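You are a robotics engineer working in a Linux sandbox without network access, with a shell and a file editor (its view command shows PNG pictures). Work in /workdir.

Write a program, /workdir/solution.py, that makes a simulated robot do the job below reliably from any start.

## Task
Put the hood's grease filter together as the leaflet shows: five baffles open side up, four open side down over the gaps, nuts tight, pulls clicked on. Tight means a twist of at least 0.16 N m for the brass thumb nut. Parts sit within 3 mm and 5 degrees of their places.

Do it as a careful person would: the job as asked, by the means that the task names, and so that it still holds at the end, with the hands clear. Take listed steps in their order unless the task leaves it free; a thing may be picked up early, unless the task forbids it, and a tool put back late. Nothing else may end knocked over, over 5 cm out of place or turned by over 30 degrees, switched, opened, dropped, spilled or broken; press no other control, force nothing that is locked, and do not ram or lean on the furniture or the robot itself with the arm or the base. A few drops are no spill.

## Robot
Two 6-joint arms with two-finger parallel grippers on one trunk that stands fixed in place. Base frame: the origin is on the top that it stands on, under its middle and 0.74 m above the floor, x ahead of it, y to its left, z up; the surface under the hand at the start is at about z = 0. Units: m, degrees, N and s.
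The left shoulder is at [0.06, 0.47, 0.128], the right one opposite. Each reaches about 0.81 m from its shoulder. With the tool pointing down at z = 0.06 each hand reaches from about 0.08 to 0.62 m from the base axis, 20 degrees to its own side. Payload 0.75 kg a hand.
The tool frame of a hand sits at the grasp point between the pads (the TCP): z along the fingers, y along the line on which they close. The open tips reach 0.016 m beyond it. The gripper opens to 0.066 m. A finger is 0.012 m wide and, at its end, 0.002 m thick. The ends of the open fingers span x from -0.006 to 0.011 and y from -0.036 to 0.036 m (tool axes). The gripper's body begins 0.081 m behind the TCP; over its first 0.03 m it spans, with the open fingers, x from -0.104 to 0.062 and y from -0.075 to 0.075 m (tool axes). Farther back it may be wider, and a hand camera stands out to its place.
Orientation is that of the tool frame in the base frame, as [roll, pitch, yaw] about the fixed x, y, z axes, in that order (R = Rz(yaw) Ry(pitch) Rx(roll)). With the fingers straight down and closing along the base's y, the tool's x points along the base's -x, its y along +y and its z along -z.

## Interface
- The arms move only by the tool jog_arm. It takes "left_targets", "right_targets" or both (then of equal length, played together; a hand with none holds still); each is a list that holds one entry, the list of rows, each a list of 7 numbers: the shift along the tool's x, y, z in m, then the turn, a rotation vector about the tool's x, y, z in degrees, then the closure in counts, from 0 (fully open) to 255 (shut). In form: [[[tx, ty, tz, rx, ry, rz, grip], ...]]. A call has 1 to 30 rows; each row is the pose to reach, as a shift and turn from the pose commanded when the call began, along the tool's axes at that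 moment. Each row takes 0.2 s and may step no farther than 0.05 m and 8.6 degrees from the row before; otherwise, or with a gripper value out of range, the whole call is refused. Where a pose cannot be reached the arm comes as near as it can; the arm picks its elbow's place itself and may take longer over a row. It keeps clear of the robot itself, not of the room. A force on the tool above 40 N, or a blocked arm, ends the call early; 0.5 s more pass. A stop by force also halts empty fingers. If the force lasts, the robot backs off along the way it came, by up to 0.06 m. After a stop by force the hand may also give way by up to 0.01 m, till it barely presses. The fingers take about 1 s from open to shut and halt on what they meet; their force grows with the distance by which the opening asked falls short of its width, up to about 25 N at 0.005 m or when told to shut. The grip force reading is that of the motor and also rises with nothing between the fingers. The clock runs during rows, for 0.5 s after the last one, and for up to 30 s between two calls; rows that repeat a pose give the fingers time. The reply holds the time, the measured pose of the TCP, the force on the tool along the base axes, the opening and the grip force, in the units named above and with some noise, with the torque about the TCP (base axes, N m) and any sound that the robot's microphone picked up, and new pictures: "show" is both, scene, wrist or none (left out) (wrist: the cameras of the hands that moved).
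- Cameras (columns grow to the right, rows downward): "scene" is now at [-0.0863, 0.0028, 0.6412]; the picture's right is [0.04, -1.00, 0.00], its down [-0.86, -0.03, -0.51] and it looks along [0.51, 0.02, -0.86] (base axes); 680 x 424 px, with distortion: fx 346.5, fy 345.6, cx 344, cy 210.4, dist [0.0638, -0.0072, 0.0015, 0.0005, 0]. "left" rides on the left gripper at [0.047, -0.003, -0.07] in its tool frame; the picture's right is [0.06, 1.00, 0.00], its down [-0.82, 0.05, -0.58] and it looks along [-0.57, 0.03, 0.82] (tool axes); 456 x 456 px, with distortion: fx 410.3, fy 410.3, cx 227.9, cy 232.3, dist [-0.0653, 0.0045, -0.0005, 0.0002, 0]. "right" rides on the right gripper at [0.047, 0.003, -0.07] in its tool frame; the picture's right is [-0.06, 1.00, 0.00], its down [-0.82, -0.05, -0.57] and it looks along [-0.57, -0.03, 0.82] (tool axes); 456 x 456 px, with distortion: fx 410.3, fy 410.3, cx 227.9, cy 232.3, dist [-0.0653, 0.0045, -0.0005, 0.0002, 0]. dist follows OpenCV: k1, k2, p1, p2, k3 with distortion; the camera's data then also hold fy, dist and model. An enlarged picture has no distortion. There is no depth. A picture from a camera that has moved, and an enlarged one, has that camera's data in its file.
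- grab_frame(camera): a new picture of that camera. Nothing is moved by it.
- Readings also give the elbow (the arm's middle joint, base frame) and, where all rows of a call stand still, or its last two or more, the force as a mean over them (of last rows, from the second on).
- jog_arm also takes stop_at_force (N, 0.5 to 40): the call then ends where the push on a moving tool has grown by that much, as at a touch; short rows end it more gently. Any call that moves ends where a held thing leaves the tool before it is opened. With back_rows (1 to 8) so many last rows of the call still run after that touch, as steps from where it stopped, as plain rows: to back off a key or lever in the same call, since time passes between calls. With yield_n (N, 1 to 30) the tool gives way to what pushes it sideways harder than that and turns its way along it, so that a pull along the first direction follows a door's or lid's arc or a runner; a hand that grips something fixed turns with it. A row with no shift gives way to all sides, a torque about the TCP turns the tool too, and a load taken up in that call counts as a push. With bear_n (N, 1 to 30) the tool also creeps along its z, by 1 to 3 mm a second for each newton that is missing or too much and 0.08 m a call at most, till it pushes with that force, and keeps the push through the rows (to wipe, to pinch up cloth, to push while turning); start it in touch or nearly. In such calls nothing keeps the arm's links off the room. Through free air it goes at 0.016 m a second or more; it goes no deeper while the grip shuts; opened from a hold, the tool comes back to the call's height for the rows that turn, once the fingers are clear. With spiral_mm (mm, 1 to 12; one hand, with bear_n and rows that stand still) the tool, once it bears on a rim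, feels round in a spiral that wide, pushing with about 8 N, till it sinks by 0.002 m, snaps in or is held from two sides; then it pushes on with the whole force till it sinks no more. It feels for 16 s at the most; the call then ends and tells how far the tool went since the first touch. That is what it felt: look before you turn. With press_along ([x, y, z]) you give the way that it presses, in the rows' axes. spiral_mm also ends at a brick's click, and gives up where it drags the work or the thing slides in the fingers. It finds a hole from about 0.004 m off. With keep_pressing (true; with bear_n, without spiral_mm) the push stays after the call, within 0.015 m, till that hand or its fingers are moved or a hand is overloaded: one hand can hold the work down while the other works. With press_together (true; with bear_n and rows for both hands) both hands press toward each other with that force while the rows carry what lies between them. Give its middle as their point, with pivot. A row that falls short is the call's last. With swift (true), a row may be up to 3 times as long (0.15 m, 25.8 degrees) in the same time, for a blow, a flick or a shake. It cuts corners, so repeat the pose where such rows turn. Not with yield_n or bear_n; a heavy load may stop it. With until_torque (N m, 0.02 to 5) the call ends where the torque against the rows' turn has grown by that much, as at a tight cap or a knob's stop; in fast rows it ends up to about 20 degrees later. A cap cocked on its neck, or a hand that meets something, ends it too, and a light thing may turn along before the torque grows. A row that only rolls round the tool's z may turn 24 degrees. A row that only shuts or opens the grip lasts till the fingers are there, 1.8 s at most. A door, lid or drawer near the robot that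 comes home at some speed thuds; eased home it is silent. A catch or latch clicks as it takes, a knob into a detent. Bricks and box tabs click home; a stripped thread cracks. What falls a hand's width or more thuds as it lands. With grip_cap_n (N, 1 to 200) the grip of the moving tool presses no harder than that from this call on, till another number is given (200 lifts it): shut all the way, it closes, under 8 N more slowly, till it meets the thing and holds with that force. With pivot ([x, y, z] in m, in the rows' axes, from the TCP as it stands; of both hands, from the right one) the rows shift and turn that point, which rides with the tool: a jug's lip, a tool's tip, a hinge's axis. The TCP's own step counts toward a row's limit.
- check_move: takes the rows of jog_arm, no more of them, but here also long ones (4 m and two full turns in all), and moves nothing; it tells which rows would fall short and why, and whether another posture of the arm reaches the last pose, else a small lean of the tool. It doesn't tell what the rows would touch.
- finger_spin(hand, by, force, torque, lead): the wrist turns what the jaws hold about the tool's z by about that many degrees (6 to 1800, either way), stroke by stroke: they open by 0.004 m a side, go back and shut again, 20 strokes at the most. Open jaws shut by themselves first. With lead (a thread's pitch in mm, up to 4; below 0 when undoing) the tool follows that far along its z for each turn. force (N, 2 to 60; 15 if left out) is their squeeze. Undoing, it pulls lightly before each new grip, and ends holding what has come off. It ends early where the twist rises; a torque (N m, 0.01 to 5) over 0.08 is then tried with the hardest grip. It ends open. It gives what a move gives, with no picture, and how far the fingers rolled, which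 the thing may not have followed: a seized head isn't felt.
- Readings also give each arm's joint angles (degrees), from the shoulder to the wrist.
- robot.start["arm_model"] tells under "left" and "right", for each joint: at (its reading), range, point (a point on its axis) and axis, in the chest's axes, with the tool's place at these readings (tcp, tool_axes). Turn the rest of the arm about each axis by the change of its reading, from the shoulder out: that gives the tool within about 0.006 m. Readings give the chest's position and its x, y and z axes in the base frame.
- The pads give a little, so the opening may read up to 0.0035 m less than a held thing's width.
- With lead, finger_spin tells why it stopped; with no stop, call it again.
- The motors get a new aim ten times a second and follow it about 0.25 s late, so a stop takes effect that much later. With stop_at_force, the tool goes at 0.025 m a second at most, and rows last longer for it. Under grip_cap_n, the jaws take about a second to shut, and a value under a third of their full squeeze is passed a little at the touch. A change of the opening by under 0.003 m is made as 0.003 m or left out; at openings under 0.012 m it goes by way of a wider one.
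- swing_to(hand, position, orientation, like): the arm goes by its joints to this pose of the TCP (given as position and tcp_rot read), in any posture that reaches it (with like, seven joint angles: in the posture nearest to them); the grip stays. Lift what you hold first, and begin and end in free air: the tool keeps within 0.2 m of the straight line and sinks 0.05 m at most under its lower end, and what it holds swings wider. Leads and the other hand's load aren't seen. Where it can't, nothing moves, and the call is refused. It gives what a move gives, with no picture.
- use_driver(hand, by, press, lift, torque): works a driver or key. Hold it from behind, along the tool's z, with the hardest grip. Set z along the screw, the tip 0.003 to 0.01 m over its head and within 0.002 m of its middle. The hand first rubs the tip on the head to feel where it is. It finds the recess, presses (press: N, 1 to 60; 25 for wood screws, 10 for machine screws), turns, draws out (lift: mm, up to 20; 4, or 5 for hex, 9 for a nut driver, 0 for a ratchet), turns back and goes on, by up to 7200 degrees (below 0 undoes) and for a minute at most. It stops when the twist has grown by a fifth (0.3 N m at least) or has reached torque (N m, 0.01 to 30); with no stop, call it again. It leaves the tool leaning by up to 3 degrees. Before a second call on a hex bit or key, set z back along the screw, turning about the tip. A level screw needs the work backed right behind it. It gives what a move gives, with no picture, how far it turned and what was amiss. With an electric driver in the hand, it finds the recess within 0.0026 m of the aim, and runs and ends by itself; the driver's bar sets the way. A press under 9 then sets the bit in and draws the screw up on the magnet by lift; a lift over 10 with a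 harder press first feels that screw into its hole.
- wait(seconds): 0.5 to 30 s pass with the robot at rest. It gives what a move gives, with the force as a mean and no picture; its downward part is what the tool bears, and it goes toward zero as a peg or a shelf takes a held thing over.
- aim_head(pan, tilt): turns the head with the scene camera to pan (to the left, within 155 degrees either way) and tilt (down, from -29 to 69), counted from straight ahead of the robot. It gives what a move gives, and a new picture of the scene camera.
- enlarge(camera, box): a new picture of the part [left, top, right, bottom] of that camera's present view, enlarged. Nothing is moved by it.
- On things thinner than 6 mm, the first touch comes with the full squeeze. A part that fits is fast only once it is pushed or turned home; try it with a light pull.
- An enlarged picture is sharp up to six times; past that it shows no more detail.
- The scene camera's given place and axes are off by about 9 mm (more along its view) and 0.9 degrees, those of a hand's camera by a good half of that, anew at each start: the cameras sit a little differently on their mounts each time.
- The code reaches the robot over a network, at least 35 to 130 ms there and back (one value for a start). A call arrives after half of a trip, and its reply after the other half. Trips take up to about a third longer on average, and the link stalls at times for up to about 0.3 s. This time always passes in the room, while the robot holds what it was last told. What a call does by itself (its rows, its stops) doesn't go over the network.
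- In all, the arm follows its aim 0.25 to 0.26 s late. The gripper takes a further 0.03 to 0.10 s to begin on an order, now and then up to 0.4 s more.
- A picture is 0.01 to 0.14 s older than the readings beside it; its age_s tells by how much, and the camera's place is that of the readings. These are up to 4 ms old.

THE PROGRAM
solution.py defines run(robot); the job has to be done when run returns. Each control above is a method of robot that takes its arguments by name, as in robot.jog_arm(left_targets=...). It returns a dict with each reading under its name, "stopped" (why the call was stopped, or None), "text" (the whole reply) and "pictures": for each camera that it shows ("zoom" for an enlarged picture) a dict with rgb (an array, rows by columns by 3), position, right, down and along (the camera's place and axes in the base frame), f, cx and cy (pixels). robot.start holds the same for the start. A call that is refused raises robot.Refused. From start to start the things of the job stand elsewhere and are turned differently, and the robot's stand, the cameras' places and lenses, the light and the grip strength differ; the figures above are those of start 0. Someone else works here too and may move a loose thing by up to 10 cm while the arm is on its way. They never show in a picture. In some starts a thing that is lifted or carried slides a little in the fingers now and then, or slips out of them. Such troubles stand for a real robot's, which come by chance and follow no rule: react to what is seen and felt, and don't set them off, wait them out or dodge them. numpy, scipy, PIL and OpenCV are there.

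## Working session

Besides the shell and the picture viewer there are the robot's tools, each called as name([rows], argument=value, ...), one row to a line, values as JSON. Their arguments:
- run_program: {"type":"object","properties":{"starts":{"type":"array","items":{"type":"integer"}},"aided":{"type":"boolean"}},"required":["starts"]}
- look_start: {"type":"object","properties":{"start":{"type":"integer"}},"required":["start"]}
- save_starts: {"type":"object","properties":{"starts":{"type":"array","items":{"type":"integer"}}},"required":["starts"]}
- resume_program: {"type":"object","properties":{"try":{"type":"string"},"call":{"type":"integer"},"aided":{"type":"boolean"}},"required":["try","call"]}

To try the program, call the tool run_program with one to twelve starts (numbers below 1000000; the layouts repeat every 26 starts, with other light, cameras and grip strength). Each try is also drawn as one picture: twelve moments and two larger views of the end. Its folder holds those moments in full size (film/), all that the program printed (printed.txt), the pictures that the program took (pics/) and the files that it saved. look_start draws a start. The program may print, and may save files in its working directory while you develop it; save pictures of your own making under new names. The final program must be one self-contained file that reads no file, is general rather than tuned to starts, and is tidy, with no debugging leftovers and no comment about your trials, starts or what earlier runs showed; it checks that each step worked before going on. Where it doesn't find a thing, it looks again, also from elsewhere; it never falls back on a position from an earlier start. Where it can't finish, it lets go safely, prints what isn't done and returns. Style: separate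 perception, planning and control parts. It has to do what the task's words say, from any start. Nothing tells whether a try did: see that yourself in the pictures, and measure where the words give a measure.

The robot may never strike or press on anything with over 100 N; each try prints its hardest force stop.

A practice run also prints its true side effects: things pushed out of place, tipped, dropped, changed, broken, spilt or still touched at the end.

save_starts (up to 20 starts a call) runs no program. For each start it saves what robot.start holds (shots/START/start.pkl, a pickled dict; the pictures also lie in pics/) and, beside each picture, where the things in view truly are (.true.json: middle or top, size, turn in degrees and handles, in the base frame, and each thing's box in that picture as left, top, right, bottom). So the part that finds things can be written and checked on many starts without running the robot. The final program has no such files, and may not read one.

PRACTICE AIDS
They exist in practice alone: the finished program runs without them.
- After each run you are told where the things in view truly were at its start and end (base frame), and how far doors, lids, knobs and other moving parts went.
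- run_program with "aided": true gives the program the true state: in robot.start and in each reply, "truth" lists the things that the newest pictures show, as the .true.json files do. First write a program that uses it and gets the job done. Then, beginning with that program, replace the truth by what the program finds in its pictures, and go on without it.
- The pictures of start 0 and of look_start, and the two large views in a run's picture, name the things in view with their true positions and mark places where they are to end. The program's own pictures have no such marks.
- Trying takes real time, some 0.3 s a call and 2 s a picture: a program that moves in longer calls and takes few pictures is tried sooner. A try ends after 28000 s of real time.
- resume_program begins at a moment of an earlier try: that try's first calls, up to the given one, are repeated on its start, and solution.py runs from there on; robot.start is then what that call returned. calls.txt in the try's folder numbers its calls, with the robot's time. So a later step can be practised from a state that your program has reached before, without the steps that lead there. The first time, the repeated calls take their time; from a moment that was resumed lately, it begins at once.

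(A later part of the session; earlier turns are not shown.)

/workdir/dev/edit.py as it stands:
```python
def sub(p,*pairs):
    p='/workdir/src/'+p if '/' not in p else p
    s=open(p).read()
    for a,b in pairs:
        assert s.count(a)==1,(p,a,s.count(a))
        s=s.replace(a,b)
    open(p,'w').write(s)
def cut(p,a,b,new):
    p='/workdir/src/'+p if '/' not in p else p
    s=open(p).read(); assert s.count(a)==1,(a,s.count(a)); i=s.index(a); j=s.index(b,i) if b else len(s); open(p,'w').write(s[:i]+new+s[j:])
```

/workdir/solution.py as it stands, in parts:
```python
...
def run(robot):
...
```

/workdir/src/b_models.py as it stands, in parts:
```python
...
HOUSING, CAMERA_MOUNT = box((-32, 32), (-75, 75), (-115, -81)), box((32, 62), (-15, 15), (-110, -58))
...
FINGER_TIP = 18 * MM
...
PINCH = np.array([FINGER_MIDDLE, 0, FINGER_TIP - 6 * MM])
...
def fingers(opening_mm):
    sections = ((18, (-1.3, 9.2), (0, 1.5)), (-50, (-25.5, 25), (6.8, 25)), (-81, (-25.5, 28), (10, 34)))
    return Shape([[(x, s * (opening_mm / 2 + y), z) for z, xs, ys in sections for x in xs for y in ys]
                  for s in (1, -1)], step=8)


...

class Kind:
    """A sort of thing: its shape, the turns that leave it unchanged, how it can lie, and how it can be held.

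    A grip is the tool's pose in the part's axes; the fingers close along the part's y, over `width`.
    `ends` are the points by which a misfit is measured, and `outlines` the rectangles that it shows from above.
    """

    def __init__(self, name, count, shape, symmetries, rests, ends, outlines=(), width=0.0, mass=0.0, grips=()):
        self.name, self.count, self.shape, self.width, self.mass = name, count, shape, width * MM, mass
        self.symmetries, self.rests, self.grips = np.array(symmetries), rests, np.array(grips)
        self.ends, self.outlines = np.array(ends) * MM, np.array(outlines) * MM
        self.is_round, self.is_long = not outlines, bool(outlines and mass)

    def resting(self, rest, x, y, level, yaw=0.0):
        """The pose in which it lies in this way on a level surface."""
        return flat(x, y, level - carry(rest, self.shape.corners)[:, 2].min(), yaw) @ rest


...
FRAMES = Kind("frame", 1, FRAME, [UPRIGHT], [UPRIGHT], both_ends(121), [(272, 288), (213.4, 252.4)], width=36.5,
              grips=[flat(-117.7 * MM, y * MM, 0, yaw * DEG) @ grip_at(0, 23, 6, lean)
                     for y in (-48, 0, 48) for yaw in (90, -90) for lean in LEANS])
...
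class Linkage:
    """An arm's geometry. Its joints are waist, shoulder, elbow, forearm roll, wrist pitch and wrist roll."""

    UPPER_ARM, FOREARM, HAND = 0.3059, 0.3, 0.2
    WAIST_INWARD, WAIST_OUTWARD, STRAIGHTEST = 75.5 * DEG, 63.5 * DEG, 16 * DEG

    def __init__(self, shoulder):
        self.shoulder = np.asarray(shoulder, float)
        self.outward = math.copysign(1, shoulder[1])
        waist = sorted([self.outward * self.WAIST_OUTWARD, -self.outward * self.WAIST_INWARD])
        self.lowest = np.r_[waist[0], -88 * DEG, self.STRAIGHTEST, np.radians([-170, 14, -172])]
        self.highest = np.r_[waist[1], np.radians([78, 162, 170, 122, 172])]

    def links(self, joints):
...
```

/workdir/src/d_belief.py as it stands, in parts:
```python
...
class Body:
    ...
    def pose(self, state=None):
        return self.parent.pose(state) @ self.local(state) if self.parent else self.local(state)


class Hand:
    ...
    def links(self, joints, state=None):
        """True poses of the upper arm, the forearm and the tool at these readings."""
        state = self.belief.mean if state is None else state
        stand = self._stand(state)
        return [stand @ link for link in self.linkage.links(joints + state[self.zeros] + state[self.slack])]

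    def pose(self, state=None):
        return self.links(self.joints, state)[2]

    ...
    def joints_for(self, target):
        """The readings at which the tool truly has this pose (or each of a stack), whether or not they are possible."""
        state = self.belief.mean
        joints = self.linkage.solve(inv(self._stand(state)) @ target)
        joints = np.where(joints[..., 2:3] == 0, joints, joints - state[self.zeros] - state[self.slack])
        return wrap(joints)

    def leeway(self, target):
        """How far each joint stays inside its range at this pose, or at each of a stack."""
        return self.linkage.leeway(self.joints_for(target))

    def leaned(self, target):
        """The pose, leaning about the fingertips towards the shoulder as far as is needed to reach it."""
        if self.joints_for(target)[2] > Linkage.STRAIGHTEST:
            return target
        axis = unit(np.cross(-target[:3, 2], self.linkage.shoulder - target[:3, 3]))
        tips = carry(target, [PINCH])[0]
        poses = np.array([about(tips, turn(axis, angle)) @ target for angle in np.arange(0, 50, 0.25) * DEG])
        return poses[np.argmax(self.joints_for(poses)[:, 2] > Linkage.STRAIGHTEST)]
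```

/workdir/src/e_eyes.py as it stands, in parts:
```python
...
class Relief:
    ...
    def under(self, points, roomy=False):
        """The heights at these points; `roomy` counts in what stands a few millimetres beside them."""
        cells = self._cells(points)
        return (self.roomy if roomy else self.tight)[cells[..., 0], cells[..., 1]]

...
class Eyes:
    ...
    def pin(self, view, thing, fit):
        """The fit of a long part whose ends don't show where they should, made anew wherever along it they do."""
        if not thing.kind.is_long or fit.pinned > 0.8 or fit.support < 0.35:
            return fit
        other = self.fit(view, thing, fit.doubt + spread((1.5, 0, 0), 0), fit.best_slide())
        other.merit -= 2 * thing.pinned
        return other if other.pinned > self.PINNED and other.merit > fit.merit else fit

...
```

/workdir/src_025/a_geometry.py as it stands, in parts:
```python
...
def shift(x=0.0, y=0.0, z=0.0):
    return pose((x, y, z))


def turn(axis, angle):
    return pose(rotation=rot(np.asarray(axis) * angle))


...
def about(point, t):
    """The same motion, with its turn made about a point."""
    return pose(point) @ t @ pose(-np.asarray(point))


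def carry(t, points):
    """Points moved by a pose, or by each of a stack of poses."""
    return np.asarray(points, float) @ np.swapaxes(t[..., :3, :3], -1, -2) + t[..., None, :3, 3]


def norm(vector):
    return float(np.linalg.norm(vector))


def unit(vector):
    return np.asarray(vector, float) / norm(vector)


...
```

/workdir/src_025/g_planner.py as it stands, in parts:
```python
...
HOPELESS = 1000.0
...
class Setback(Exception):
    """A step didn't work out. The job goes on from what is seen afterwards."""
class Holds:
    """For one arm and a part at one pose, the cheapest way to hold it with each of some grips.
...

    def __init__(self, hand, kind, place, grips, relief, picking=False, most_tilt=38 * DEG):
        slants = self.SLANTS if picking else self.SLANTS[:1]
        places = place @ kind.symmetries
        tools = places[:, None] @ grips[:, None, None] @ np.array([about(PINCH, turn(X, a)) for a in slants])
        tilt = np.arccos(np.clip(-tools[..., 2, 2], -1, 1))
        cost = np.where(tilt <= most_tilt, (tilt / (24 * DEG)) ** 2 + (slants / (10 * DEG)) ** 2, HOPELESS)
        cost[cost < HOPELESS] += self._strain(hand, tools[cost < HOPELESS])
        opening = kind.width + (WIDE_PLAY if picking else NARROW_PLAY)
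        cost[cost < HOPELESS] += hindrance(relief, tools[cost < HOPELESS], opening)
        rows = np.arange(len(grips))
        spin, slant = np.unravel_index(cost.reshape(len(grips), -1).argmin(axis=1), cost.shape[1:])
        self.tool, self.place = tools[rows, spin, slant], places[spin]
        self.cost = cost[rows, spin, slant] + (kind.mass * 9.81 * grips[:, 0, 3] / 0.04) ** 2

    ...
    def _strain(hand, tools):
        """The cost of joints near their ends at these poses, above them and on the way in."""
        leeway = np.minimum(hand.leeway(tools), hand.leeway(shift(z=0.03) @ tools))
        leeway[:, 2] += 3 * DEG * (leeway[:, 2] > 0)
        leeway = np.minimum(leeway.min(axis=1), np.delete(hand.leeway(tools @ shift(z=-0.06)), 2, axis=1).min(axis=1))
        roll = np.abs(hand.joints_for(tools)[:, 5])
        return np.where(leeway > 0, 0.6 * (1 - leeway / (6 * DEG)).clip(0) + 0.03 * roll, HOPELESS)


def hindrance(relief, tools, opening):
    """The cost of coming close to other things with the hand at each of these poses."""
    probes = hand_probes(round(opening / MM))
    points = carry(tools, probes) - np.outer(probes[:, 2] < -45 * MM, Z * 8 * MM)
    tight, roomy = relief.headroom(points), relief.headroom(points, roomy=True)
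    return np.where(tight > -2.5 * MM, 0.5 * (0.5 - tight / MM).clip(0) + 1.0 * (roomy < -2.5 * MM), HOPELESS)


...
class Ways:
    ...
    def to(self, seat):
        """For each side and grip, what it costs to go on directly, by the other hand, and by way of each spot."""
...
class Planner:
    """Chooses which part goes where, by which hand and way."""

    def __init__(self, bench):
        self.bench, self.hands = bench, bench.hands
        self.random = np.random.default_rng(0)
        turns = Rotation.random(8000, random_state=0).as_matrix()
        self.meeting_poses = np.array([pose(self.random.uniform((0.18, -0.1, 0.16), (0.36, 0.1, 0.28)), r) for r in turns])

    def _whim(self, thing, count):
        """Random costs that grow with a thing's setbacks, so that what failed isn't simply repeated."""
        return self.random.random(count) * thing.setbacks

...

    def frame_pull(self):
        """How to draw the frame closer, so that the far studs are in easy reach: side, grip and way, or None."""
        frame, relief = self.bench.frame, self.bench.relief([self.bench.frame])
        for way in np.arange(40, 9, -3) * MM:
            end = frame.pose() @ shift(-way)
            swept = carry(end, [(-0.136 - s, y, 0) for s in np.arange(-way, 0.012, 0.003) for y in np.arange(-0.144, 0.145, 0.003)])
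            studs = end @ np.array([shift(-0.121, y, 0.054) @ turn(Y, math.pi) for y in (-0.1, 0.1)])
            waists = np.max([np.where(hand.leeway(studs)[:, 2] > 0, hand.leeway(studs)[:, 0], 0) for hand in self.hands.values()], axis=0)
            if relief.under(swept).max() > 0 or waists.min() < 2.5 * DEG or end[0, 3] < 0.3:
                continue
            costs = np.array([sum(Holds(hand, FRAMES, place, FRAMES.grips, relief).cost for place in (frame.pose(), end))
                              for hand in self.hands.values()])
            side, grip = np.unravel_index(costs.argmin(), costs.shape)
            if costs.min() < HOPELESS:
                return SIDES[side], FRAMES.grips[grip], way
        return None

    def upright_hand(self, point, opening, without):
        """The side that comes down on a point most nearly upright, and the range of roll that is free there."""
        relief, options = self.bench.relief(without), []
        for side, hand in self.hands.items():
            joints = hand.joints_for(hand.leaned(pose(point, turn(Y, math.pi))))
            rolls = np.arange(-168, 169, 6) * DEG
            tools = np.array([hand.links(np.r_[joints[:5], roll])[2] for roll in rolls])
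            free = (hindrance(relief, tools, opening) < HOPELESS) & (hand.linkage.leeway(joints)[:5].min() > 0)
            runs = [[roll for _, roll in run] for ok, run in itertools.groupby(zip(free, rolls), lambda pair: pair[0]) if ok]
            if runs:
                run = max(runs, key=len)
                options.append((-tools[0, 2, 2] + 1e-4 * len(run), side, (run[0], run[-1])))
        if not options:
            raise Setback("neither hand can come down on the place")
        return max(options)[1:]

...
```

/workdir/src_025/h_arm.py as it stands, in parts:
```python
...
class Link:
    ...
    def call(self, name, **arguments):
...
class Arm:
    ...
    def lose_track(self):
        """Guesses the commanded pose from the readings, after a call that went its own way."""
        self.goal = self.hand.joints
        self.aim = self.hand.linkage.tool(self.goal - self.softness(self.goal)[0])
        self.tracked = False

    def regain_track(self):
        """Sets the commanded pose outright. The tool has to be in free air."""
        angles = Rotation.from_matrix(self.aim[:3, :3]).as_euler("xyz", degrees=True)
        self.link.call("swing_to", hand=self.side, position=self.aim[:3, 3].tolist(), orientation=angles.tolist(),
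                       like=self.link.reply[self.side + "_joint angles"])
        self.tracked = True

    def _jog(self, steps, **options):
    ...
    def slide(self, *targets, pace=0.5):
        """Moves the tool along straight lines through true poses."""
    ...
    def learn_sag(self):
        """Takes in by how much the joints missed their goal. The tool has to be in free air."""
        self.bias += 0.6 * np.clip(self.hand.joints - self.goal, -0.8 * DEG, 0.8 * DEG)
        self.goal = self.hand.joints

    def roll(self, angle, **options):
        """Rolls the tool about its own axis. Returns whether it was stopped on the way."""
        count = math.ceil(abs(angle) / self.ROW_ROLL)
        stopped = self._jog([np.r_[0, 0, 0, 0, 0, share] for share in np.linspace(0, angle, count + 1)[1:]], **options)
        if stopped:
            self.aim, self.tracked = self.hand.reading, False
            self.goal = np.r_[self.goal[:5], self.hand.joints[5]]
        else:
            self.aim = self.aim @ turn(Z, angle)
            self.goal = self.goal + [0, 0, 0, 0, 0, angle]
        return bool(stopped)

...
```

```bash
cd /workdir/dev; cat > /tmp/e5.py <<'EOF'
from edit import *
sub('e_eyes.py',('other.merit -= 2 * thing.pinned','other.merit -= 5 * thing.pinned'))
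cut('d_belief.py','    def leaned(self, target):',None,'''    def leaned(self, target, ease=0.0):
        """The pose, leaning about the fingertips towards the shoulder as far as is needed to reach it.

        It leans by up to `ease` to keep the elbow well bent, since a straight arm is a soft one.
        """
        if self.joints_for(target)[2] > (Linkage.WELL_BENT if ease else Linkage.STRAIGHTEST):
            return target
        axis = unit(np.cross(-target[:3, 2], self.linkage.shoulder - target[:3, 3]))
        tips, angles = carry(target, [PINCH])[0], np.arange(0, 50, 0.25) * DEG
        poses = np.array([about(tips, turn(axis, angle)) @ target for angle in angles])
        return poses[np.argmax(self.joints_for(poses)[:, 2] > np.where(angles < ease, Linkage.WELL_BENT, Linkage.STRAIGHTEST))]
''')
sub('b_models.py',('''    WAIST_INWARD, WAIST_OUTWARD, STRAIGHTEST = 75.5 * DEG, 63.5 * DEG, 16 * DEG
''','''    WAIST_INWARD, WAIST_OUTWARD = 75.5 * DEG, 63.5 * DEG
    STRAIGHTEST, WELL_BENT = 16 * DEG, 34 * DEG
'''))
# ---------- planner
cut('g_planner.py','''        roll = np.abs(hand.joints_for(tools)[:, 5])''','def hindrance','''        joints = hand.joints_for(tools)
        stretch = 0.5 * ((40 * DEG - joints[:, 2]) / (24 * DEG)).clip(0) ** 2
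        cost = 0.6 * (1 - leeway / (6 * DEG)).clip(0) + 0.03 * np.abs(joints[:, 5]) + stretch
        for k in np.flatnonzero((joints[:, 2] > 122 * DEG) & (leeway > 0)):
            cost[k] += crowding(hand.linkage, joints[k])
        return np.where(leeway > 0, cost, HOPELESS)


def crowding(linkage, joints):
    """The cost of a folded arm with the hand near its own base, which the robot doesn't let it come close to."""
    points = carry(linkage.tool(joints), HAND_CORNERS) - linkage.shoulder
    room = (np.hypot(points[:, 0], points[:, 1]) + (points[:, 2] - 0.05).clip(0)).min()
    return 0.3 * max(0.0, 120 - room / MM) + 0.5 * max(0.0, joints[2] / DEG - 143)


''')
sub('b_models.py',('''class Kind:
''','''HAND_CORNERS = np.vstack([HOUSING * MM, CAMERA_MOUNT * MM, fingers(40).corners])


class Kind:
'''))
cut('g_planner.py','    def frame_pull(self):','    def upright_hand','''    def _longest_reach(self, frame_pose):
        """How far from a shoulder the farthest stud is, for the arms that can turn to it."""
        tools = frame_pose @ np.array([shift(x, y, 0.06) @ turn(Y, math.pi) for x in (-0.121, 0.121) for y in (-0.1, 0.1)])
        return np.min([np.linalg.norm((tools[:, :3, 3] - hand.linkage.shoulder)[:, :2], axis=1)
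                       + (hand.leeway(tools)[:, 0] < 2.5 * DEG) for hand in self.hands.values()], axis=0).max()

    def frame_pull(self):
        """How to draw the frame closer, so that all studs are in easy reach: side, grip and shift; or None."""
        start, relief = self.bench.frame.pose(), self.bench.relief([self.bench.frame])
        footprint = np.array([(x, y, 0) for x in np.linspace(-0.136, 0.136, 70) for y in np.linspace(-0.144, 0.144, 70)])
        at_start = {side: Holds(hand, FRAMES, start, FRAMES.grips, relief).cost for side, hand in self.hands.items()}
        best, plan = max(self._longest_reach(start), self.EASY_REACH), None
        for (k, grip), way in itertools.product(enumerate(FRAMES.grips), np.arange(42, 9, -4) * MM):
            direction = unit(start[:3, :3] @ carry(grip, [PINCH])[0] * [1, 1, 0])
            end = pose(direction * way) @ start
            if relief.under(carry(pose(direction * 12 * MM) @ end, footprint)).max() > 0:
                continue
            for side, hand in self.hands.items():
                effort = at_start[side][k] + Holds(hand, FRAMES, end, grip[None], relief).cost[0]
                cost = max(self._longest_reach(end), self.EASY_REACH) + 0.1 * way + MM * effort
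                if cost < best:
                    best, plan = cost, (side, grip, direction * way)
        return plan

''')
sub('g_planner.py',('''    """Chooses which part goes where, by which hand and way."""
''','''    """Chooses which part goes where, by which hand and way."""

    EASY_REACH = 0.56
'''),
('hand.joints_for(hand.leaned(pose(point, turn(Y, math.pi))))','hand.joints_for(hand.upright(point))'),
('options.append((-tools[0, 2, 2] + 1e-4 * len(run), side, (run[0], run[-1])))','options.append((-tools[0, 2, 2] + 1e-4 * len(run) + 0.01 * min(joints[2], 1.0), side, (run[0], run[-1])))'),
('def __init__(self, hand, kind, place, grips, relief, picking=False, most_tilt=38 * DEG):','def __init__(self, hand, kind, place, grips, relief, picking=False, most_tilt=40 * DEG):'))
open('/workdir/src/d_belief.py','a').write('''
    def upright(self, point, roll=0.0):
        """The tool's pose with the fingertips round a point, as upright as can be, at this reading of its roll."""
        tool = self.leaned(pose(point + FINGER_TIP * Z, turn(Y, math.pi)), 5 * DEG)
        tool = self.links(np.r_[self.joints_for(tool)[:5], roll])[2]
        return pose(point - FINGER_TIP * tool[:3, 2], tool)
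''')
# ---------- arm
sub('h_arm.py',
('''        self.link.call("swing_to", hand=self.side, position=self.aim[:3, 3].tolist(), orientation=angles.tolist(),
                       like=self.link.reply[self.side + "_joint angles"])
        self.tracked = True
''','''        reply = self.link.call("swing_to", hand=self.side, position=self.aim[:3, 3].tolist(),
                               orientation=angles.tolist(), like=self.link.reply[self.side + "_joint angles"])
        if reply["stopped"]:
            self.lose_track()
            raise Setback(f"the {self.side} arm stopped: {reply['stopped']}")
        self.tracked = True
'''),
('''    def roll(self, angle, **options):
        """Rolls the tool about its own axis. Returns whether it was stopped on the way."""
        count = math.ceil(abs(angle) / self.ROW_ROLL)
''','''    def settle(self, target):
        """Slides to a pose in free air, and corrects until the readings agree with it."""
        for _ in range(4):
            self.slide(target, pace=0.25)
            miss = gap(target, self.hand.pose())
            self.learn_sag()
            if abs(miss[2]) < 2 * MM and norm(miss[:2]) < 2.5 * MM:
                break

    def roll(self, angle, pace=1.0, **options):
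        """Rolls the tool about its own axis. Returns whether it was stopped on the way."""
        count = min(math.ceil(abs(angle) / self.ROW_ROLL / pace), 30)
'''))
EOF
PYTHONPATH=. python3 /tmp/e5.py; sed -n '/def upright_hand/,/def viewpoint/p' ../src/g_planner.py; ./ctx.sh 025_start28 505 578 'misfit|dq|ok w|ok H|TEXT' | head -70
```

```text
    def upright_hand(self, point, opening, without):
        """The side that comes down on a point most nearly upright, and the range of roll that is free there."""
        relief, options = self.bench.relief(without), []
        for side, hand in self.hands.items():
            joints = hand.joints_for(hand.upright(point))
            rolls = np.arange(-168, 169, 6) * DEG
            tools = np.array([hand.links(np.r_[joints[:5], roll])[2] for roll in rolls])
            free = (hindrance(relief, tools, opening) < HOPELESS) & (hand.linkage.leeway(joints)[:5].min() > 0)
            runs = [[roll for _, roll in run] for ok, run in itertools.groupby(zip(free, rolls), lambda pair: pair[0]) if ok]
            if runs:
                run = max(runs, key=len)
                options.append((-tools[0, 2, 2] + 1e-4 * len(run) + 0.01 * min(joints[2], 1.0), side, (run[0], run[-1])))
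        if not options:
            raise Setback("neither hand can come down on the place")
        return max(options)[1:]

    def viewpoint(self, side, point, distance, yaws, lean):
[515 675s] tightened 0.05 friction 0.03
[516 676s] open r 36 -> 35.9 [0. 2. -3.] [0.5 1. -1.1 0. 0.1 0.9]
[518 680s] open r 0 -> 23.3 [0. 2. -3.] [0.5 3.1 2.2 0.5 0.1 1.]
[519 685s] roll 102 twist 0.04 
[520 686s] open r 36 -> 36.2 [2. 6. -2.] [0.6 3.3 1.9 0.6 0. 1.2]
[523 690s] slid r 60 [1.4 3. 4.6 0.8 -0.1 0.6] [-0. -3. 1.]
[524 692s] open r 0 -> 23.2 [-2. -7. -0.] [2.3 3.5 5.2 0.9 -0. 0.3]
[525 696s] roll 102 twist 0.05 
[526 697s] open r 36 -> 36.1 [-0. -1. -1.] [-0.7 5.7 4.9 1.2 -0.2 1.1]
[528 701s] open r 0 -> 23.2 [-2. -4. 1.] [0.6 4.9 5.5 1. -0.2 0.4]
[529 706s] roll 102 twist 0.04 
[530 707s] open r 36 -> 36.1 [1. -2. -1.] [-0.2 5.1 5. 1. -0. 0.8]
[532 711s] open r 0 -> 23.2 [-2. -3. -1.] [0.9 5.3 5.3 1. -0.2 0.6]
[533 716s] roll 102 twist 0.04 
[534 716s] open r 36 -> 36.1 [-0. -1. -0.] [0.1 5.2 4.7 1. -0. 1.]
[537 721s] slid r 64 [1.6 3.6 8.2 1.4 -0.2 0.4] [-2. -6. -0.]
[538 722s] open r 0 -> 23.2 [-2. -6. 0.] [2. 3.6 8.3 1.3 -0.3 0.4]
[539 727s] roll 102 twist 0.03 
[540 728s] open r 36 -> 36.1 [0. -2. 0.] [-0.8 4.8 7.4 0.9 -0.3 1.]
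[542 732s] open r 0 -> 23.2 [-2. -5. 0.] [1. 4.2 7.7 0.8 -0.4 0.6]
[543 737s] STOPPED jog_arm stopped in row 12 (right hand): the torque grew by the amount asked; the commanded pose is now the measured one
[543 737s] roll 100 twist -0.14 STOP
[548 743s] tightened 0.29 friction 0.04
[549 744s] open r 36 -> 36.1 [-0. 3. 0.] [0.8 4. 6.9 0.9 -0.2 1.]
[550 745s] slid r 112 [0.4 3.1 6.6 0.8 -0.2 0.9] [-0. -0. -4.]
[552 745s] TRUTH nut err [-1.2 -0.5 0.6] true rel [-121. -98. 40.] yaw 164.0 -91.0 tilt 0
[552 745s] CK real 1632 cpu 95 open [3, 2]
[552 745s] PICK thumb nut [121. -100.] right (293 -461 6.5 yaw 0.0 tilt 0.7) grip [2.3 0. 13.9 -0. -7.5 0.] 0.6s
[555 750s] try thumb nut (293 -461 6.5 yaw 0.0 tilt 0.7)
[556 752s] slid r 49 [1.9 0.2 1.2 0.3 -0.1 -0.] [1. 0. 2.]
[558 754s] slid r 20 [0.7 -0.6 0.4 0.1 -0.1 -0.] [0. 0. 5.]
[559 755s] open r 0 -> 25.0 [-3. -4. 9.] [0.6 -5. 0.1 -0.4 -0.1 -0.2]
[560 757s] slid r 104 [0.5 -0.5 -0.9 -0.2 0.2 0.1] [1. 1. -3.]
[561 757s] NO w frame 0.00 ext 0 u 0.0 [0. 0. 0. 0. 0. 0.] of 0.00/-0 (#0)
[561 757s] TRUTH nut err [-314.8 -211.7 83.6] true rel [278. -327. 7.] yaw 144.0 -91.0 tilt 0
[561 757s] CK real 1659 cpu 96 open [3, 2]
[561 757s] MOVE seat right (451 -25 46.7 yaw 44.2 tilt 0.1) held [2.8 0.3 13.8 -0.3 -7.5 0.1] 0.4s
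[563 761s] TRUTH nut err [239.9 -2.7 47.5] true rel [-121. -98. 40.] yaw 164.0 -91.0 tilt 0
[564 763s] slid r 69 [-0.6 0.8 -5.1 -0.4 0.1 -0.] [9. 11. 0.]
[566 763s] TRUTH nut err [240.1 -2.5 14.8] true rel [-121. -98. 40.] yaw 164.0 -91.0 tilt 0
[567 765s] slid r 74 [-1.2 0.4 -0.3 -0. 0.1 -0.1] [10. 11. 1.]
[568 765s] TRUTH nut err [238.6 -3.3 19.3] true rel [-121. -98. 40.] yaw 164.0 -91.0 tilt 0
[569 767s] slid r 78 [1.5 2. 4.4 0.6 -0.5 -0.2] [-5. -6. -2.]
[570 767s] TRUTH nut err [242.1 -1.1 24.8] true rel [-121. -98. 40.] yaw 164.0 -91.0 tilt 0
[571 768s] slid r 73 [-0.7 -1.3 -1.3 -0.2 0.2 0.2] [2. 1. 2.]
[572 768s] TRUTH nut err [240. -4.7 19.1] true rel [-121. -98. 40.] yaw 164.0 -91.0 tilt 0
[573 770s] slid r 60 [0.4 0.1 1.6 0.1 0. -0.1] [-2. -2. 1.]
[574 770s] TRUTH nut err [240.8 -2.9 6.8] true rel [-121. -98. 40.] yaw 164.0 -91.0 tilt 0
[575 772s] open r 33 -> 32.8 [1. 3. 3.] [0.9 -0.1 1.3 0.1 -0.1 -0.1]
[576 773s] slid r 103 [0.7 -1.5 -1.7 -0.1 0. -0.1] [-7. -8. -2.]
[578 773s] TRUTH nut err [240.8 -3.5 6.8] true rel [-121. -98. 40.] yaw 164.0 -91.0 tilt 0
[578 773s] CK real 1708 cpu 100 open [3, 2]
[578 773s] UPRIGHT right [-168. 168.]
```

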